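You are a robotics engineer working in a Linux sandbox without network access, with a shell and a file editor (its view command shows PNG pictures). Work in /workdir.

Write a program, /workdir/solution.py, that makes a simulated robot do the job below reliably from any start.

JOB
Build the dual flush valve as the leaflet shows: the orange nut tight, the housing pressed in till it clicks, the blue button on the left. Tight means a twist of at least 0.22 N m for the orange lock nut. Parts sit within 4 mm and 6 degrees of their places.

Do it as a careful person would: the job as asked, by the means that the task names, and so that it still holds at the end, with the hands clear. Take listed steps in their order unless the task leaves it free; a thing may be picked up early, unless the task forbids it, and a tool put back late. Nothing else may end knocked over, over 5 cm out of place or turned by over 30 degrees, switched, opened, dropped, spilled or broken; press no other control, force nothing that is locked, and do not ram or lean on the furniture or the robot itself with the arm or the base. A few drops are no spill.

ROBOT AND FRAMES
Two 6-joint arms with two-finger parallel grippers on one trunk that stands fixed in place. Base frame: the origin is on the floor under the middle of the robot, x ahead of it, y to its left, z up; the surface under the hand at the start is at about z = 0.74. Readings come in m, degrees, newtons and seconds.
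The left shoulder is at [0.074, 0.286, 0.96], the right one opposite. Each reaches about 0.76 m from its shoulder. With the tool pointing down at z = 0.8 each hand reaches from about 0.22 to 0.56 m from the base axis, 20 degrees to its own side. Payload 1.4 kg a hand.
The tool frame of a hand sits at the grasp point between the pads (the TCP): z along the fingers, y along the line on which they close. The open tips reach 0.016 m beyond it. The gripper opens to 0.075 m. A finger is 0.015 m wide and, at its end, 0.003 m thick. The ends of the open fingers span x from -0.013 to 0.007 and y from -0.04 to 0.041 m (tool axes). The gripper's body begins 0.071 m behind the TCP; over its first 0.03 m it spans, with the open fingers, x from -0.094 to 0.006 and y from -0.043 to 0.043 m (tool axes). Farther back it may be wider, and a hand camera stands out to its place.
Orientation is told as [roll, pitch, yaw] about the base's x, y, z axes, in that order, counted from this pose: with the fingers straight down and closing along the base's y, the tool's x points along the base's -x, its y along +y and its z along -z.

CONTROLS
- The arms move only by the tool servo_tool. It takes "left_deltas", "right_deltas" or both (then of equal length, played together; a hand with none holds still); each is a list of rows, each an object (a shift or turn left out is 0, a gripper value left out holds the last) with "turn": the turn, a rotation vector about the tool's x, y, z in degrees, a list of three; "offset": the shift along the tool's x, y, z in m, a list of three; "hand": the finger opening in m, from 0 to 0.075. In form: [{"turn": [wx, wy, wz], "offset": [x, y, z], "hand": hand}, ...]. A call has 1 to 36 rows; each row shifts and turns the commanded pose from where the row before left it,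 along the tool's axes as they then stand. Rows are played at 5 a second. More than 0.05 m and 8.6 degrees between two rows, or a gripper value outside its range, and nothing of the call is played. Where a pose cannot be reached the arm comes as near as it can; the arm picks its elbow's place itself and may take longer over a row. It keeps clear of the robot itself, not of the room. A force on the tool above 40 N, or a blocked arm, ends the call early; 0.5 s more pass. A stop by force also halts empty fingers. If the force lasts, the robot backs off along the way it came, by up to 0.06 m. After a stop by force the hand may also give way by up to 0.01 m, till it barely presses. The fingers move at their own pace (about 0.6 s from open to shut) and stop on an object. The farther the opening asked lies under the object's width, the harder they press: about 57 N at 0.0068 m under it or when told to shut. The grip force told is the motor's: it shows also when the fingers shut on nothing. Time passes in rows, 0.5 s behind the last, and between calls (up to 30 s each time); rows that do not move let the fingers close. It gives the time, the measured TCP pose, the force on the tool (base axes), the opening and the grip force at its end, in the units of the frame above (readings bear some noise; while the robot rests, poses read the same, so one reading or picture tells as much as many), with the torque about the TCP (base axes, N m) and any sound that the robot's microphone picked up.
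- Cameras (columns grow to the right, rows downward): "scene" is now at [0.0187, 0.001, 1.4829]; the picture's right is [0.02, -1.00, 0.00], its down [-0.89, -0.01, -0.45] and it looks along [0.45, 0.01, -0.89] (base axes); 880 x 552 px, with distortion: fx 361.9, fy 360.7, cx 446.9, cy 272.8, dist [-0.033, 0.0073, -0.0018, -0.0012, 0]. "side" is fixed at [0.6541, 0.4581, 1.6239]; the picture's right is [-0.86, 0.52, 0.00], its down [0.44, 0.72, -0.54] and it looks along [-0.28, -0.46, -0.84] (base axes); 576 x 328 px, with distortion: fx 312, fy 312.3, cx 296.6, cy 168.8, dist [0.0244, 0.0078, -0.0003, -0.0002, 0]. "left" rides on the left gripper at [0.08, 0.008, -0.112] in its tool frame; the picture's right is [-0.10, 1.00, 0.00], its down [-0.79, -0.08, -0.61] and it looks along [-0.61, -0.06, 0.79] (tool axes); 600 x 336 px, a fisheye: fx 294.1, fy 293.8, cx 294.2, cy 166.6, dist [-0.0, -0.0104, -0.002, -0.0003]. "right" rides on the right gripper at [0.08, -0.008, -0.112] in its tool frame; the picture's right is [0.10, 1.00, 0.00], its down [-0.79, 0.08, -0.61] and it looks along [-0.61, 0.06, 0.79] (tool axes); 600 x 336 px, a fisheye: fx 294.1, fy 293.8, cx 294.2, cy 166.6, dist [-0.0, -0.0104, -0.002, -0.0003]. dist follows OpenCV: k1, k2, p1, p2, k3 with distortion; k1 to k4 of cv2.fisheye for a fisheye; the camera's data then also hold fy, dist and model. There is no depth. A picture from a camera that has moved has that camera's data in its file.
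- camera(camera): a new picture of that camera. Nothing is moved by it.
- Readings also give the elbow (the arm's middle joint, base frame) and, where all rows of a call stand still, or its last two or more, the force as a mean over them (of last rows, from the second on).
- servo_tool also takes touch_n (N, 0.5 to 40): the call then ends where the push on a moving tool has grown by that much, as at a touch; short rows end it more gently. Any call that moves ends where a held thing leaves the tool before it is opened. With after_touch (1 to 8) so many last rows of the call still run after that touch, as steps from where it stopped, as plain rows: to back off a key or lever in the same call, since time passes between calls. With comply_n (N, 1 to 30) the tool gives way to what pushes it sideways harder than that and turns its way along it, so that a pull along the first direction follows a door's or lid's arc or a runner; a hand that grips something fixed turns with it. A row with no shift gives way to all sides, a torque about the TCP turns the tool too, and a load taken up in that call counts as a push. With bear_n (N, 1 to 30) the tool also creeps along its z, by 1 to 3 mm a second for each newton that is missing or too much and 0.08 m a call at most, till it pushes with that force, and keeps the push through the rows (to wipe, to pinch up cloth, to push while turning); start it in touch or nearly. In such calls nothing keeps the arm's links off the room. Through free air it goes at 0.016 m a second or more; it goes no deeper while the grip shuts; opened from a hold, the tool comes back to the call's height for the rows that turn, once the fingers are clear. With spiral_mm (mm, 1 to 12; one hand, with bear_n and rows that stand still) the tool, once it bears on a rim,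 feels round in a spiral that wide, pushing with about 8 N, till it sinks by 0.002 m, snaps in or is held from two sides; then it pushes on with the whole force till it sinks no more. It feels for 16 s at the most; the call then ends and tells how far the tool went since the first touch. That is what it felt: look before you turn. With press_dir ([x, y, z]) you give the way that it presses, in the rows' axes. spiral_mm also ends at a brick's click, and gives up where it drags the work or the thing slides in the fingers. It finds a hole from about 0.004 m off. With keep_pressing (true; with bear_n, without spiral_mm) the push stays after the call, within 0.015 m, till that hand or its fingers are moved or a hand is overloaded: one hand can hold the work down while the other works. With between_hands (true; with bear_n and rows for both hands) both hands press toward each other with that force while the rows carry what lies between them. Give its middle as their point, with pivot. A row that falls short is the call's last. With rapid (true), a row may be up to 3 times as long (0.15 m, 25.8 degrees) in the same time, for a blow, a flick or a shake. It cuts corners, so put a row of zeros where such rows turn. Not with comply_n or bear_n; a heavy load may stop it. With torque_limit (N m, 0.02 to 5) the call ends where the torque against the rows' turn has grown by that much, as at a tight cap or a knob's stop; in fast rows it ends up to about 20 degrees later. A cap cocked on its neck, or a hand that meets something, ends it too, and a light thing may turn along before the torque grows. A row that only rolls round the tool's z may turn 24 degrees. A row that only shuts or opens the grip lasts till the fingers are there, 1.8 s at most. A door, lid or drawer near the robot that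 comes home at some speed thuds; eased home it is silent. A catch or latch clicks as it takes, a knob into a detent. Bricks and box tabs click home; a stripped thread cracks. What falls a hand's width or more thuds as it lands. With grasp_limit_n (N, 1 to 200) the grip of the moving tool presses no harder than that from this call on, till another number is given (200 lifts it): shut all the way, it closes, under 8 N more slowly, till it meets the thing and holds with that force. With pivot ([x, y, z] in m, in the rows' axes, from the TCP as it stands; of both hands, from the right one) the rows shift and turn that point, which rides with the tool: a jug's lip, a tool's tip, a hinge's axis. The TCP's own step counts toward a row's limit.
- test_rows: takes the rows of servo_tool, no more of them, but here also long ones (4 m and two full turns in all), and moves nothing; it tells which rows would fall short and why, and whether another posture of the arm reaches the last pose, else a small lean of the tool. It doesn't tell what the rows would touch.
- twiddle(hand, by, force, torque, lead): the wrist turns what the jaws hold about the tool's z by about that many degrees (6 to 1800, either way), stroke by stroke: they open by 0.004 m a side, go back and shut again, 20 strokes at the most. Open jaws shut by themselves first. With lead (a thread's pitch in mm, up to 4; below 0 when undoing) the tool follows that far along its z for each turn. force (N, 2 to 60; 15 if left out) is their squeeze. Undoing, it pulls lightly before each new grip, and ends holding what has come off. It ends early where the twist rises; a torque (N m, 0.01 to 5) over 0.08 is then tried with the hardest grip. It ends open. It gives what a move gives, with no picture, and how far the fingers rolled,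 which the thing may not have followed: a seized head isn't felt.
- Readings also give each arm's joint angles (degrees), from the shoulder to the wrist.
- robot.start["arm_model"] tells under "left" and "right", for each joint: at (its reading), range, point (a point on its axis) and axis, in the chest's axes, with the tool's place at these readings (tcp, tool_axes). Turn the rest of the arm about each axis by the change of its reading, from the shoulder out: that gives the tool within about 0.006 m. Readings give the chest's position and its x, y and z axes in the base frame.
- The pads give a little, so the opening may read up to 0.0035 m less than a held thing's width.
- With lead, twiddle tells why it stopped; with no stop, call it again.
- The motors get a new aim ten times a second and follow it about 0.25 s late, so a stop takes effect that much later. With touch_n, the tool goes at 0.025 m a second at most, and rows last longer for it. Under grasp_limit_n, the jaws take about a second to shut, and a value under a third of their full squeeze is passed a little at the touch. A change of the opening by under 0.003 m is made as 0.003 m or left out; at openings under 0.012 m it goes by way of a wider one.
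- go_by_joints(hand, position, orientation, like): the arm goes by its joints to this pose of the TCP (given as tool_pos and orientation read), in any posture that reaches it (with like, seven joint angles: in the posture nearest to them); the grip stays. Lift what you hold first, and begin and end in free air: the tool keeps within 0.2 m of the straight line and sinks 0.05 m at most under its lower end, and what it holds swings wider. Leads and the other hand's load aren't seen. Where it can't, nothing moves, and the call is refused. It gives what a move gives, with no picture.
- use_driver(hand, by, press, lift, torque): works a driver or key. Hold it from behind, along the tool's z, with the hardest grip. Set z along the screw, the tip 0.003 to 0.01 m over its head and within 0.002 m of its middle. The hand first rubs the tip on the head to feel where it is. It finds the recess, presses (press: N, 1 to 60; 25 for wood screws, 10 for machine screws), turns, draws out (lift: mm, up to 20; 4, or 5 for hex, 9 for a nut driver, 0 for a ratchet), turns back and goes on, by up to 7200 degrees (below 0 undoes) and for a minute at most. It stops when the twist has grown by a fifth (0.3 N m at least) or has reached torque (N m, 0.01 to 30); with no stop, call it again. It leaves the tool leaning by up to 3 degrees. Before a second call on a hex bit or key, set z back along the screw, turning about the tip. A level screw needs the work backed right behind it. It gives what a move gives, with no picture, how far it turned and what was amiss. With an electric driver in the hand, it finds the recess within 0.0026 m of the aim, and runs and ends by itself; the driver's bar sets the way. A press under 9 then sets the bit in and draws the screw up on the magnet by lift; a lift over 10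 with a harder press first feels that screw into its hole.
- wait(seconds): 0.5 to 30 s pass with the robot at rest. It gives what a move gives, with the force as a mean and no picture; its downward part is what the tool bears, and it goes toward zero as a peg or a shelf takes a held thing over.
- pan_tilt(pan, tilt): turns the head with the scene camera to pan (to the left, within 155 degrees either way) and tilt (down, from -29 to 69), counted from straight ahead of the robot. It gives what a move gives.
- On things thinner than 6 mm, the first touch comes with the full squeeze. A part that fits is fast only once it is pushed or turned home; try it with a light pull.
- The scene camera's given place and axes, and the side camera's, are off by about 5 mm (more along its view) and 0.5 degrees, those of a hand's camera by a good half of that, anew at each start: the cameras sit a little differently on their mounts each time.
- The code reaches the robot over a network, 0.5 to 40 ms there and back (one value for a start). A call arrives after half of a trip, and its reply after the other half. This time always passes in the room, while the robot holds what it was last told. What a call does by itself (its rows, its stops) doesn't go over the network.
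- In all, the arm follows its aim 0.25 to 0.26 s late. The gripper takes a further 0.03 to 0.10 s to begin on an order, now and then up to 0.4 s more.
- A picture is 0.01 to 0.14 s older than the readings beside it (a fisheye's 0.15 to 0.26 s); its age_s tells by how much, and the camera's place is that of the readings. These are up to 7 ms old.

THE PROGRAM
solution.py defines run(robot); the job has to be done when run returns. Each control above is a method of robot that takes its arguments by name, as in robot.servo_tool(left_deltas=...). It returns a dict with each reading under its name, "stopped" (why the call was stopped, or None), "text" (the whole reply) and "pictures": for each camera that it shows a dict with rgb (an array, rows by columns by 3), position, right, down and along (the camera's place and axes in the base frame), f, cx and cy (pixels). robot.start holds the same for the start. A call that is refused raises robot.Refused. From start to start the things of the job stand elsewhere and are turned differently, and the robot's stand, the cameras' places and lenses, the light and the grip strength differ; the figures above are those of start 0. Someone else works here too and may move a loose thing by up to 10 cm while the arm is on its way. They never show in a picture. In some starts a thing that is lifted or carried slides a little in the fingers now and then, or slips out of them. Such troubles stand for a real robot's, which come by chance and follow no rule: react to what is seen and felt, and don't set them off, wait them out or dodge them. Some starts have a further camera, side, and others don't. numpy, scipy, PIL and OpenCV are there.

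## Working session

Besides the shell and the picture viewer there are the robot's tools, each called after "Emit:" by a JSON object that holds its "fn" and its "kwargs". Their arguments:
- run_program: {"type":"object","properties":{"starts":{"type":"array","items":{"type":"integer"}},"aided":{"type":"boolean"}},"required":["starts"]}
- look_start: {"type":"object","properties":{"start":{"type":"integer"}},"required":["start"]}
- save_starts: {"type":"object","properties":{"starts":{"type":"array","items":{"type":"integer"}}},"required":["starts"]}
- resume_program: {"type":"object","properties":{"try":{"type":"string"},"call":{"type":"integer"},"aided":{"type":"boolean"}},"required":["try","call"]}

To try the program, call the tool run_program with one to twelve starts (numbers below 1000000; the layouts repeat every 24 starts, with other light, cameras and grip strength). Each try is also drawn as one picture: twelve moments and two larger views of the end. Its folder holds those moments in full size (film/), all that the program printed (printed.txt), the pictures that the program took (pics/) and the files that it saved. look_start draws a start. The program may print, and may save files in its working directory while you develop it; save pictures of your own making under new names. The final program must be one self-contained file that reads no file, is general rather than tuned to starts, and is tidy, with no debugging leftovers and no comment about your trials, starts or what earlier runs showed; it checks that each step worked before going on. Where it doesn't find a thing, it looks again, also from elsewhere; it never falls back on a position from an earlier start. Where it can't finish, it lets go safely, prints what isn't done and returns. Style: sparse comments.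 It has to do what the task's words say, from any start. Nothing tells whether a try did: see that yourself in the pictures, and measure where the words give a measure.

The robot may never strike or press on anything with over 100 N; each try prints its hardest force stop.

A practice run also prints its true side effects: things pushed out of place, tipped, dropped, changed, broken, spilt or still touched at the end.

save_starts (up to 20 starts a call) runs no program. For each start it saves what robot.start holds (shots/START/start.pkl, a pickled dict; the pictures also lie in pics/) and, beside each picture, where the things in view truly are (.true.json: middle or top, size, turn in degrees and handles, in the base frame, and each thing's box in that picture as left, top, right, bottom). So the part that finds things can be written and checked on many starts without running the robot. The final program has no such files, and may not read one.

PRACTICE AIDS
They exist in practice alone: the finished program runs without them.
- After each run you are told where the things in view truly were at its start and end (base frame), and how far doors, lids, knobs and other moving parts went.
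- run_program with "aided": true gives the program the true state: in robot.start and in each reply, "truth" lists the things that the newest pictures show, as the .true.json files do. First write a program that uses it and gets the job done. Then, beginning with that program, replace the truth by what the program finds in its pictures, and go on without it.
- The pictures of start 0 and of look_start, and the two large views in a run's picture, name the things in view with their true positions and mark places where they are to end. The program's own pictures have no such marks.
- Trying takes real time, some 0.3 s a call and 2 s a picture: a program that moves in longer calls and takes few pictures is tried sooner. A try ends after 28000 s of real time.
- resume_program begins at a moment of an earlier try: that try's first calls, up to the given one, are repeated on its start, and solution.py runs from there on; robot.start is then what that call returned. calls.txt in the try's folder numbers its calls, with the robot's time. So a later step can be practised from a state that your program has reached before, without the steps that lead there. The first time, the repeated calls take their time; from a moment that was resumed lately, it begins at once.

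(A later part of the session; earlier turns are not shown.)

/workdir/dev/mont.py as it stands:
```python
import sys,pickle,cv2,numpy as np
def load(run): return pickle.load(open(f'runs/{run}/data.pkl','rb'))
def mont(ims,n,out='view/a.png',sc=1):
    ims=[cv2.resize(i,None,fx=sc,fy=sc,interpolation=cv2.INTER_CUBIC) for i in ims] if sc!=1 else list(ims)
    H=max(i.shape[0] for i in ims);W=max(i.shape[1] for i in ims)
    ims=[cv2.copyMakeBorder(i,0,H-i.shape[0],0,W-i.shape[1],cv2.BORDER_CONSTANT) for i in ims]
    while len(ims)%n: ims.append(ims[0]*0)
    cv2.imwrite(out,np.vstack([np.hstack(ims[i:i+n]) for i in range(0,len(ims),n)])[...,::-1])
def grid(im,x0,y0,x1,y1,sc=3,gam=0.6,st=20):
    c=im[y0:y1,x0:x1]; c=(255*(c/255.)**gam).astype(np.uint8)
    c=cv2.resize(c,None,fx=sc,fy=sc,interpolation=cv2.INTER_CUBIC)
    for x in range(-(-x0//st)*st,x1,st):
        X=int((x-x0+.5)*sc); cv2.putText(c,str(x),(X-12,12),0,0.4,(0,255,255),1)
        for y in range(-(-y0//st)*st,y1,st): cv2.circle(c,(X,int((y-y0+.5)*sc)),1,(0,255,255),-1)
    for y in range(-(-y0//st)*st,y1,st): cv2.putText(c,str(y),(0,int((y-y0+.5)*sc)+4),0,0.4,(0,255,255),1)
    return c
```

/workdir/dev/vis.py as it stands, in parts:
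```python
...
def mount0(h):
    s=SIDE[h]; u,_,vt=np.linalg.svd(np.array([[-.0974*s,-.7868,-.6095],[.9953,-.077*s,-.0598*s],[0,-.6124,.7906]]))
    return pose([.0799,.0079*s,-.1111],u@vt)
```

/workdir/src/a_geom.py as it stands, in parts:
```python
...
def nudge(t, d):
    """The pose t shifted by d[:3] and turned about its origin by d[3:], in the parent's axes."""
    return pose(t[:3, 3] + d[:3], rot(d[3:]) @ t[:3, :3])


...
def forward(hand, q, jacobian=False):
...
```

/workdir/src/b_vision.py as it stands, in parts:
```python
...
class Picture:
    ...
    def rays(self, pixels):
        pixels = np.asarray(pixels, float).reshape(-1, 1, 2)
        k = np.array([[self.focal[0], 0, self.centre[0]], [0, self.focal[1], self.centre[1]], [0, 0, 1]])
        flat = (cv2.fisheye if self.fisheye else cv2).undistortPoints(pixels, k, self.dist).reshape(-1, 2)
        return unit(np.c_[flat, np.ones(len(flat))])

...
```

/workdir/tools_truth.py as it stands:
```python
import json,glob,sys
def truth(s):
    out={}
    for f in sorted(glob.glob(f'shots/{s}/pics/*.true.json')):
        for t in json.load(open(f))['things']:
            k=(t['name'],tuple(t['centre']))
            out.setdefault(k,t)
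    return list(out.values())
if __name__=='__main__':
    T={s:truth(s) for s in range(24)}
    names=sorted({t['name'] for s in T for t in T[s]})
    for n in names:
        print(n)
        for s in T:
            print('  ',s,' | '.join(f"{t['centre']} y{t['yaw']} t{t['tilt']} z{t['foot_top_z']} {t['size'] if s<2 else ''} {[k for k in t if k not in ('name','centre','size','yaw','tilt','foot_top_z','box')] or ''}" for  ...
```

```bash
cd /workdir
cat > /tmp/t.py <<'E'
exec(open('dev/vis.py').read())
for run in('005_start9','005_start1'):
    A=pickle.load(open(f'runs/{run}/rec.pkl','rb')); X=[];Y=[]
    for qc,q,F,M,t,p,o in A:
        T,J=forward('left',q*DEG,True); Y.append(J.T@np.r_[F,M]); X.append((q-qc)*DEG)
    X=np.array(X);Y=np.array(Y)
    for j in range(6):
        c,res,_,_=np.linalg.lstsq(np.c_[X[:,j],np.ones(len(X))],Y[:,j],None); print(j,c,np.sqrt(res/len(X)),end=' | ')
    print()
d=load('003_start0')
for h,rows,k,r in d['log'][10:16]: print(r['right_contact_force'],r['right_wrist_torque'])
S=load('006_start9')['shots']
M=nudge(mount0('right'),np.array([-1.24*MM,.55*MM,4.89*MM,-.49*DEG,0,0]));p=Picture(S[24]['pic'])
def tri(a,b,dy):
    r=p.rays([a,b])@M[:3,:3].T; t=np.linalg.lstsq(np.c_[r[0],-r[1]],[0,-dy,0],None)[0]; return (M[:3,3]+r[0]*t[0])*1e3
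print(tri((282,279),(325,282),.0125),tri((282,279),(414,280),.0375),tri((92,264),(125,274),.0125),tri((473,265),(446,268),-.0125))
E
python3 /tmp/t.py
```

```text
0 [38.35  0.01] [0.19] | 1 [30.3   0.07] [0.55] | 2 [62.11 -0.02] [0.71] | 3 [-4.38  0.12] [0.6] | 4 [-2.41 -0.01] [0.1] | 5 [ 7.14 -0.01] [0.04] | 
0 [51.67 -0.06] [0.22] | 1 [34.73  0.05] [0.48] | 2 [69.91  0.01] [0.51] | 3 [-9.22  0.04] [0.5] | 4 [-8.23 -0.03] [0.11] | 5 [ 8.78 -0.02] [0.05] | 
[-4.8, 0.8, -2.2] [0.02, -0.01, -0.12]
[8.8, -1.6, -1.4] [-0.04, 0.09, -0.12]
[-4.7, -16.8, 1.4] [0.32, -0.08, -0.02]
[-8.7, -19.7, 4.6] [0.02, -0.14, 0.0]
[0.4, -0.4, -3.0] [-0.06, -0.09, -0.09]
[-0.2, 1.0, 2.8] [-0.07, 0.08, -0.05]
[  4.45  -3.21 -62.87] [ 11.28  -3.59 -66.86] [  6.31 -61.56 -67.94] [  3.6   64.92 -59.12]
```

```bash
cd /workdir && ls -la . src dev runs && cat src/a_geom.py
```

```text
.:
total 52
drwxr-xr-x  9 agent agent 4096 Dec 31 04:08 .
drwxr-xr-x 22 root  root  4096 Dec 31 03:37 ..
drwxr-xr-x  2 agent agent 4096 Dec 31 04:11 dev
drwxr-xr-x  2 agent agent 4096 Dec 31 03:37 pics
drwxr-xr-x  7 agent agent 4096 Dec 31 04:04 runs
drwxr-xr-x 26 agent agent 4096 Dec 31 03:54 shots
-rw-r--r--  1 agent agent 6004 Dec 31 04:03 solution.py
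drwxr-xr-x  2 agent agent 4096 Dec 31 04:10 src
drwxr-xr-x  3 agent agent 4096 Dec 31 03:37 start0
-rw-r--r--  1 agent agent  686 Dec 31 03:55 tools_truth.py
drwxr-xr-x  2 agent agent 4096 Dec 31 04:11 view

dev:
total 136
drwxr-xr-x 2 agent agent  4096 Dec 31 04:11 .
drwxr-xr-x 9 agent agent  4096 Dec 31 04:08 ..
-rw-r--r-- 1 agent agent  3486 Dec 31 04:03 base.py
-rw-r--r-- 1 agent agent  3617 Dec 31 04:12 dims.pkl
-rw-r--r-- 1 agent agent 97381 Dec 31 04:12 err9.pkl
-rw-r--r-- 1 agent agent  6041 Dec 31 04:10 fit_dims.py
-rw-r--r-- 1 agent agent  1946 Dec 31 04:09 fit_finger.py
-rw-r--r-- 1 agent agent   736 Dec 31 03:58 kin0.py
-rw-r--r-- 1 agent agent  1063 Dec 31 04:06 mont.py
-rw-r--r-- 1 agent agent  2161 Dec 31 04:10 vis.py

runs:
total 28
drwxr-xr-x 7 agent agent 4096 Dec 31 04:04 .
drwxr-xr-x 9 agent agent 4096 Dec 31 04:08 ..
drwxr-xr-x 4 agent agent 4096 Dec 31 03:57 003_start0
drwxr-xr-x 4 agent agent 4096 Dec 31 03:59 004_start9
drwxr-xr-x 4 agent agent 4096 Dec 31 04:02 005_start1
drwxr-xr-x 4 agent agent 4096 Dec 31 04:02 005_start9
drwxr-xr-x 4 agent agent 4096 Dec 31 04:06 006_start9

src:
total 32
drwxr-xr-x 2 agent agent  4096 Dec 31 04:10 .
drwxr-xr-x 9 agent agent  4096 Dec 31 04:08 ..
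-rw-r--r-- 1 agent agent  3796 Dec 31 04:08 a_geom.py
-rw-r--r-- 1 agent agent 12925 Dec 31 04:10 b_vision.py
-rw-r--r-- 1 agent agent  1211 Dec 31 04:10 c_shapes.py
"""Builds the dual flush valve, guided by edge models fitted to the hand cameras' pictures."""
import cv2
import numpy as np
from scipy import ndimage
from scipy.spatial.transform import Rotation

MM = 1e-3
DEG = np.pi / 180
UP = np.array([0.0, 0.0, 1.0])
HANDS = ("left", "right")
SIDE = {"left": 1, "right": -1}
DOWN = np.diag([-1.0, 1.0, -1.0])
TABLE_Z, BOARD_Z = 0.740, 0.749


class Trouble(Exception):
    """A step that did not work out."""


# ---------------------------------------------------------------- poses

def unit(v):
    return v / np.maximum(np.linalg.norm(v, axis=-1, keepdims=True), 1e-12)


def rot(v):
    angle = np.sqrt(v[0] * v[0] + v[1] * v[1] + v[2] * v[2])
    if angle < 1e-12:
        return np.eye(3)
    k = np.array([[0, -v[2], v[1]], [v[2], 0, -v[0]], [-v[1], v[0], 0]]) / angle
    return np.eye(3) + np.sin(angle) * k + (1 - np.cos(angle)) * k @ k


def rotvec(r):
    return Rotation.from_matrix(r).as_rotvec()


def pose(p=(0, 0, 0), r=None):
    t = np.eye(4)
    t[:3, 3] = p
    if r is not None:
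        t[:3, :3] = r
    return t


def upright(p, yaw=0.0):
    return pose(p, rot(UP * yaw))


def inv(t):
    return pose(-t[:3, :3].T @ t[:3, 3], t[:3, :3].T)


def apply(t, points):
    return np.asarray(points) @ t[:3, :3].T + t[:3, 3]


def nudge(t, d):
    """The pose t shifted by d[:3] and turned about its origin by d[3:], in the parent's axes."""
    return pose(t[:3, 3] + d[:3], rot(d[3:]) @ t[:3, :3])


def gap(a, b):
    """The nudge that takes b to a."""
    return np.r_[a[:3, 3] - b[:3, 3], rotvec(a[:3, :3] @ b[:3, :3].T)]


def yaw_of(t):
    return np.arctan2(t[1, 0] - t[0, 1], t[0, 0] + t[1, 1])


def lean_of(t):
    return np.arccos(np.clip(t[2, 2], -1, 1))


def wrap(angle, period=2 * np.pi):
    return (angle + period / 2) % period - period / 2


def heading(azimuth):
    return np.array([np.cos(azimuth), np.sin(azimuth), 0.0])


def attitude(azimuth, tilt):
    """Tool axes for fingers that point down, leaning by tilt toward azimuth."""
    return rot(UP * azimuth) @ rot((0, -tilt, 0)) @ DOWN


# ---------------------------------------------------------------- arm

def forward(hand, q, jacobian=False):
    s = SIDE[hand]
    steps = ((0.06, 0.3 * s, 0.96), (0.02, 0, 0), (0, 0, 0.264), (-0.06, 0, 0.245), (0, 0, 0.074), (0, 0, 0))
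    axes = np.array([[0, 0, -s], [0, 1, 0], [0, 1, 0], [0, 1, 0], [-s, 0, 0], [0, 1, 0]], float)
    p, r, points, dirs = np.zeros(3), np.eye(3), [], []
    for step, axis, angle in zip(steps, axes, q):
        p = p + r @ step
        points.append(p)
        dirs.append(r @ axis)
        r = r @ rot(axis * angle)
    t = pose(p + r @ (0.044, -0.1663 * s, 0), r @ np.array([[1, 0, 0], [0, 0, -s], [0, s, 0]]))
    if not jacobian:
        return t
    return t, np.hstack([np.cross(dirs, t[:3, 3] - np.array(points)), dirs]).T


def inverse(hand, t):
    s, upper, fore = SIDE[hand], 0.264, np.hypot(0.06, 0.245)
    x, z = t[:3, 0], t[:3, 2]
    wrist = t[:3, 3] - 0.044 * x - 0.1663 * z - (0.06, 0.3 * s, 0.96)
    azimuth = np.arctan2(wrist[1], wrist[0])
    out, across = heading(azimuth), heading(azimuth + np.pi / 2)
    link = unit(z - across * (z @ across))
    knuckle = wrist - 0.074 * link
    radius, height = knuckle @ out - 0.02, knuckle[2]
    c = (radius ** 2 + height ** 2 - upper ** 2 - fore ** 2) / (2 * upper * fore)
    if abs(c) > 1:
        return None
    bend = np.arccos(c)
    q2 = np.arctan2(radius, height) - np.arctan2(fore * np.sin(bend), upper + fore * c)
    q3 = bend + np.arctan2(0.06, 0.245)
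    q4 = np.arctan2(link @ out, link[2]) % (2 * np.pi) - q2 - q3
    u = np.cross(across, link)
    return np.array([-s * azimuth, q2, q3, q4, np.arctan2(z @ link, -s * (z @ across)),
                     s * np.arctan2(-x @ np.cross(z, u), x @ u)])
```

```bash
cd /workdir && cat src/b_vision.py src/c_shapes.py
```

```text
# ---------------------------------------------------------------- edge models

BRIGHT = np.ones(3) / np.sqrt(3)
ANY = np.zeros(3)


class Shape:
    """Solids that hide things and edges to look for; given in mm, kept in m.

    An edge's hint is the change of colour met on crossing it outward.
    """

    def __init__(self):
        self.tubes, self.hulls, self.walls, self.edges = [], [], [], []

    def circle(self, radius, z, at=(0, 0), hint=ANY):
        a = np.linspace(0, 2 * np.pi, int(np.clip(4 * radius, 20, 64)), endpoint=False)
        out = np.c_[np.cos(a), np.sin(a), 0 * a]
        self._add(out * radius + (*at, z), np.cross(UP, out), out, hint)
        return self

    def line(self, a, b, out=UP, hint=ANY, step=2.5):
        a, b = np.array(a, float), np.array(b, float)
        n = max(2, int(np.linalg.norm(b - a) / step))
        self._add(a + (b - a) * ((np.arange(n) + 0.5) / n)[:, None], unit(b - a), np.array(out, float), hint)
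        return self

    def rect(self, half_x, half_y, z, at=(0, 0), hint=ANY, step=2.5, trim=1.0):
        for s in (-1, 1):
            x, y = at[0] + s * half_x, at[1] + s * half_y
            self.line((x, at[1] - half_y + trim, z), (x, at[1] + half_y - trim, z), (s, 0, 0), hint, step)
            self.line((at[0] - half_x + trim, y, z), (at[0] + half_x - trim, y, z), (0, s, 0), hint, step)
        return self

    def wall(self, radius, z0, z1, at=(0, 0), hint=ANY):
        n = int(np.clip((z1 - z0) / 1.5, 2, 30))
        z = z0 + (z1 - z0) * (np.arange(n) + 0.5) / n
        self.walls.append((np.array(at) * MM, radius * MM, z * MM, hint))
        return self

    def tube(self, outer, z0, z1, bore=0.0, at=(0, 0)):
        self.tubes.append(np.array([*at, bore, outer, z0, z1]) * MM)
        return self

    def box(self, half_x, half_y, z0, z1, at=(0, 0)):
        return self.hull([(1, 0, 0, at[0] + half_x), (-1, 0, 0, half_x - at[0]), (0, 1, 0, at[1] + half_y),
                          (0, -1, 0, half_y - at[1]), (0, 0, 1, z1), (0, 0, -1, -z0)])

    def hull(self, planes):
        """A solid in which a x + b y + c z <= d for each plane (a, b, c, d)."""
        planes = np.array(planes, float)
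        self.hulls.append(planes / np.linalg.norm(planes[:, :3], axis=1, keepdims=True) * (1, 1, 1, MM))
        return self

    def _add(self, points, along, out, hint):
        self.edges.append(np.hstack([points * MM] + [np.broadcast_to(v, points.shape) for v in (along, out, hint)]))

    def outline(self, eye):
        """Rows of point, tangent, outward direction and hint, as seen from eye."""
        rows = list(self.edges)
        for at, radius, z, hint in self.walls:
            to_eye = eye[:2] - at
            turn = np.arccos(min(1.0, radius / max(np.linalg.norm(to_eye), 1e-9)))
            for s in (-1, 1):
                out = heading(np.arctan2(to_eye[1], to_eye[0]) + s * turn)
                row = np.tile(np.r_[at + radius * out[:2], 0, UP, out, hint], (len(z), 1))
                row[:, 2] = z
                rows.append(row)
        return np.vstack(rows)

    def hides(self, eye, points, grow):
        """Which points lie behind this shape's solids, these grown by so much."""
        ray = points - eye
        ray = np.where(np.abs(ray) < 1e-9, 1e-9, ray)
        hidden = np.zeros(len(points), bool)
        for planes in self.hulls:
            rate = ray @ planes[:, :3].T + 1e-12
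            t = (planes[:, 3] + grow - planes[:, :3] @ eye) / rate
            hidden |= np.where(rate < 0, t, 0).max(1, initial=0) < np.where(rate > 0, t, 1).min(1, initial=1)
        for x, y, bore, outer, z0, z1 in self.tubes:
            a, b = (z0 - grow - eye[2]) / ray[:, 2], (z1 + grow - eye[2]) / ray[:, 2]
            t0, t1 = np.maximum(np.minimum(a, b), 0), np.minimum(np.maximum(a, b), 1)
            start, flat = eye[:2] - (x, y), ray[:, :2]
            nearest = np.clip(-(flat @ start) / (flat ** 2).sum(1), t0, np.maximum(t0, t1))
            r = [np.linalg.norm(start + flat * t[:, None], axis=1) for t in (nearest, t0, t1)]
            hidden |= (t0 < t1) & (r[0] < outer + grow) & (np.maximum(r[1], r[2]) > bore - grow)
        return hidden


class Picture:
    def __init__(self, data):
        self.data = data
        self.rgb = cv2.GaussianBlur(np.asarray(data["rgb"], np.float32), (0, 0), 0.5)
        self.focal = np.array([data["f"], data.get("fy", data["f"])])
        self.centre = np.array([data["cx"], data["cy"]])
        self.dist = np.array(data.get("dist", np.zeros(5)), float)
        self.fisheye = data.get("model") == "fisheye"
        u, _, vt = np.linalg.svd(np.array([data["right"], data["down"], data["along"]], float).T)
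        self.told = pose(data["position"], u @ vt)
        self.camera = self.told
        self.free = np.zeros(self.rgb.shape[:2], np.uint8)
        self.free[3:-3, 3:-3] = 1
        if self.fisheye:
            v, u = np.indices(self.free.shape)
            self.free[np.hypot(u - self.centre[0], v - self.centre[1]) > 0.99 * data["f"]] = 0

    def project(self, points):
        k = self.dist
        r = np.maximum(np.hypot(points[..., 0], points[..., 1]), 1e-9)
        if self.fisheye:
            a = np.arctan2(r, points[..., 2])
            b = np.minimum(a * a, 2.5)
            flat = points[..., :2] * (a * (1 + b * (k[0] + b * (k[1] + b * (k[2] + b * k[3])))) / r)[..., None]
        else:
            x, y = (points[..., i] / np.maximum(points[..., 2], 1e-3) for i in (0, 1))
            b = np.minimum(x * x + y * y, 3.0)
            g = 1 + b * (k[0] + b * (k[1] + b * k[4]))
            flat = np.stack([x * g + 2 * k[2] * x * y + k[3] * (b + 2 * x * x),
                             y * g + 2 * k[3] * x * y + k[2] * (b + 2 * y * y)], -1)
        return flat * self.focal + self.centre

    def rays(self, pixels):
        pixels = np.asarray(pixels, float).reshape(-1, 1, 2)
        k = np.array([[self.focal[0], 0, self.centre[0]], [0, self.focal[1], self.centre[1]], [0, 0, 1]])
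        flat = (cv2.fisheye if self.fisheye else cv2).undistortPoints(pixels, k, self.dist).reshape(-1, 2)
        return unit(np.c_[flat, np.ones(len(flat))])

    def shows(self, pixels, mask=None):
        mask = self.free if mask is None else mask
        u = np.clip(np.rint(pixels[..., 0]), 0, mask.shape[1] - 1).astype(int)
        v = np.clip(np.rint(pixels[..., 1]), 0, mask.shape[0] - 1).astype(int)
        return mask[v, u] > 0

    def colours(self, pixels):
        flat = pixels.reshape(-1, 2).astype(np.float32)
        grid = np.resize(flat, (len(flat) // 256 + 1, 256, 2))
        values = cv2.remap(self.rgb, grid[..., 0], grid[..., 1], cv2.INTER_CUBIC, borderMode=cv2.BORDER_REPLICATE)
        return values.reshape(-1, 3)[:len(flat)].reshape(*pixels.shape[:-1], 3)


class Term:
    """A shape in a picture; place(x) is its pose in the camera's frame for the unknowns x."""

    def __init__(self, picture, shape, place, screens=(), mask=None, weight=1.0):
        self.picture, self.shape, self.place = picture, shape, place
        self.screens, self.mask, self.weight = screens, mask, weight

    def sample(self, x):
        t = self.place(x)
        eye = inv(t)[:3, 3]
        rows = self.shape.outline(eye)
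        points = apply(t, rows[:, :3])
        pixels = self.picture.project(points)
        keep = self.picture.shows(pixels, self.mask) & (points[:, 2] > 0.01)
        keep &= ~self.shape.hides(eye, rows[:, :3], -0.25 * MM)
        for shape, place, grow in self.screens:
            back = inv(place(x))
            keep[keep] = ~shape.hides(back[:3, 3], apply(back, points[keep]), grow)
        rows, pixels = rows[keep], pixels[keep]
        along, out = (self.picture.project(apply(t, rows[:, :3] + 1e-4 * rows[:, i:i + 3])) - pixels for i in (3, 6))
        normal = unit(along)[:, ::-1] * (1, -1)
        normal *= np.where((normal * out).sum(1) < 0, -1, 1)[:, None]
        self.points, self.hints, self.pixels, self.normal = rows[:, :3], rows[:, 9:], pixels, normal
        return len(rows)

    def slopes(self, x, basis):
        """How far each sample moves along its normal for each column of basis, in pixels."""
        moved = np.array([apply(self.place(x + 0.01 * b), self.points) for b in basis.T])
        return ((self.picture.project(moved) - self.pixels) * self.normal).sum(2).T / 0.01

    def peaks(self, reach):
        """For each half pixel along the normals: where the best edge near it lies, and its strength."""
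        s = np.arange(-2 * reach - 2, 2 * reach + 3) / 2
        line = self.pixels[:, None] + self.normal[:, None] * s[:, None]
        along = (self.normal[:, ::-1] * (1, -1))[:, None]
        colour = sum(self.picture.colours(line + along * k) for k in (-1.2, 0, 1.2)) / 3
        slope = colour[:, 2:] - colour[:, :-2]
        size = np.where(self.hints.any(1)[:, None], np.einsum("nsc,nc->ns", slope, self.hints),
                        np.linalg.norm(slope, axis=2))
        before, here, after = size[:, :-2], size[:, 1:-1], size[:, 2:]
        floor = 3.0 + 0.03 * colour[:, 2:-2].mean(2)
        peak = (here >= before) & (here > after) & (here > floor) & self.picture.shows(line[:, 2:-2], self.mask)
        spot = s[2:-2] + 0.25 * np.clip((before - after) / np.minimum(before - 2 * here + after, -1e-6), -1, 1)
        strength = np.where(peak, (here - floor) / (np.maximum(here, floor) + floor), 0)
        return spot, strength


def nearest_edges(spot, strength, width):
    """Tables over the half pixels: the edge that draws most there, and how strongly."""
    grid = (np.arange(spot.shape[1]) - spot.shape[1] // 2) / 2
    order = np.argsort(-strength, axis=1)[:, :10]
    spot, strength = np.take_along_axis(spot, order, 1), np.take_along_axis(strength, order, 1)
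    draw = strength[:, None] / (1 + ((spot[:, None] - grid[:, None]) / width) ** 2)
    best = draw.argmax(2)
    return np.take_along_axis(spot, best, 1), np.take_along_axis(strength, best, 1)


class Fit:
    """Finds the unknowns that lay the terms' edges on those of their pictures.

    The prior has mean 0 and the covariance spread @ spread.T; a vector means its diagonal.
    """

    NOISE = 1.2

    def __init__(self, terms, spread, tries=150, start=None):
        self.terms = terms
        self.basis = np.diag(spread)[:, np.asarray(spread) > 0] if np.ndim(spread) == 1 else spread
        self.z = np.zeros(self.basis.shape[1]) if start is None else np.linalg.lstsq(self.basis, start, None)[0]
        self.info = np.eye(len(self.z))
        self.support = self.score = 0.0
        self.counts, self.supports = [0] * len(terms), [0.0] * len(terms)
        if tries:
            self._round(None, (4.0, 2.0, 1.0), tries)
        for reach, widths in ((5, (1.5, 1.0)), (3, (0.8,)), (3, (0.7,))):
            self._round(reach, widths, 1)
        self.x = self.basis @ self.z
        self.cov = self.basis @ np.linalg.inv(self.info) @ self.basis.T

    def _round(self, reach, widths, tries):
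        x = self.basis @ self.z
        self.counts = [term.sample(x) for term in self.terms]
        live = [term for term, n in zip(self.terms, self.counts) if n]
        if not live:
            return
        slopes = np.vstack([term.slopes(x, self.basis) for term in live])
        weight = np.concatenate([np.full(len(term.pixels), term.weight) for term in live]) / self.NOISE ** 2
        if reach is None:
            reach = int(np.clip(2.5 * np.percentile(np.linalg.norm(slopes, axis=1), 85) + 3, 4, 45))
        spot, strength = (np.vstack(part) for part in zip(*(term.peaks(reach) for term in live)))
        steps = np.random.default_rng(0).normal(size=(tries, len(self.z))) * np.linspace(0, 1.3, tries)[:, None]
        rows = np.arange(len(slopes))
        for width in widths:
            where, power = nearest_edges(spot, strength, width)
            for turn in range(6):
                shift = steps @ slopes.T
                index = np.clip(np.rint(2 * shift).astype(int) + 2 * reach, 0, 4 * reach)
                miss = where[rows, index] - shift
                near = 1 / (1 + (miss / width) ** 2)
                draw = power[rows, index] * near
                if turn == 5:
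                    break
                w = draw * near * weight
                info = (slopes.T * w[:, None]) @ slopes + np.eye(len(self.z))
                pull = (w * miss) @ slopes - steps - self.z
                steps = steps + np.linalg.solve(info, pull[..., None])[..., 0]
            gain = draw @ weight * max(width, 1.0) ** 2 - ((steps + self.z) ** 2).sum(1)
            order = np.argsort(-gain)
            steps = steps[order[:max(1, len(steps) // 2)]]
        best = order[0]
        self.z, self.info, self.score = self.z + steps[0], info[best], gain[best]
        self.support = draw[best].mean()
        self.miss, self.draw = miss[best], draw[best]
        self.supports = [d.mean() if len(d) else 0.0 for d in np.split(draw[best], np.cumsum(self.counts)[:-1])]


# ---------------------------------------------------------------- gripper and parts

def gripper(width):
    shape, w = Shape(), width / 2 / MM
    back = [(6.6, 2.9, 15), (6.8, 4.25, 7), (6.9, 5.6, -1), (7.0, 7.0, -10), (7.1, 10.65, -20),
            (7.2, 14.35, -29), (7.3, 17.55, -37), (7.4, 20.8, -45), (7.5, 23.8, -53)]
    face = [(-2.8, 2.1, 14), (-9.9, 2.1, 8), (-16.7, 2.05, 2), (-24.75, 2, -8), (-33.7, 1.95, -19), (-42.6, 1.9, -30)]
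    for s in (-1, 1):
        for path, out in ((back, s), (face, -s)):
            path = [(x, s * (w + y), z) for x, y, z in path]
            for a, b in zip(path, path[1:]):
                shape.line(a, b, (0, out, 0), BRIGHT, 2.0)
        for k in (0.6, 0.7):
            shape.line((6.1, s * (w + k), 16), (6.1, s * (w + k + 1.3), 16), (1, 0, 1), BRIGHT)
    return shape


def gripper_solid(width):
    shape, w = Shape(), width / 2 / MM
    for s in (-1, 1):
        common = [(1, 0, 0, 7), (0, -s, 0, -w - 1.5), (-1, 0, 0.87, 19.5), (0, 0, 1, 16)]
        shape.hull(common + [(0, s, 0.165, w + 5.4), (0, 0, -1, 75)])
        shape.hull(common + [(0, s, 0.4, w + 3), (0, s, 0, w + 27), (0, 0, -1, 75)])
    return shape.box(50, 64, -120, -63, (-42, 0))
```

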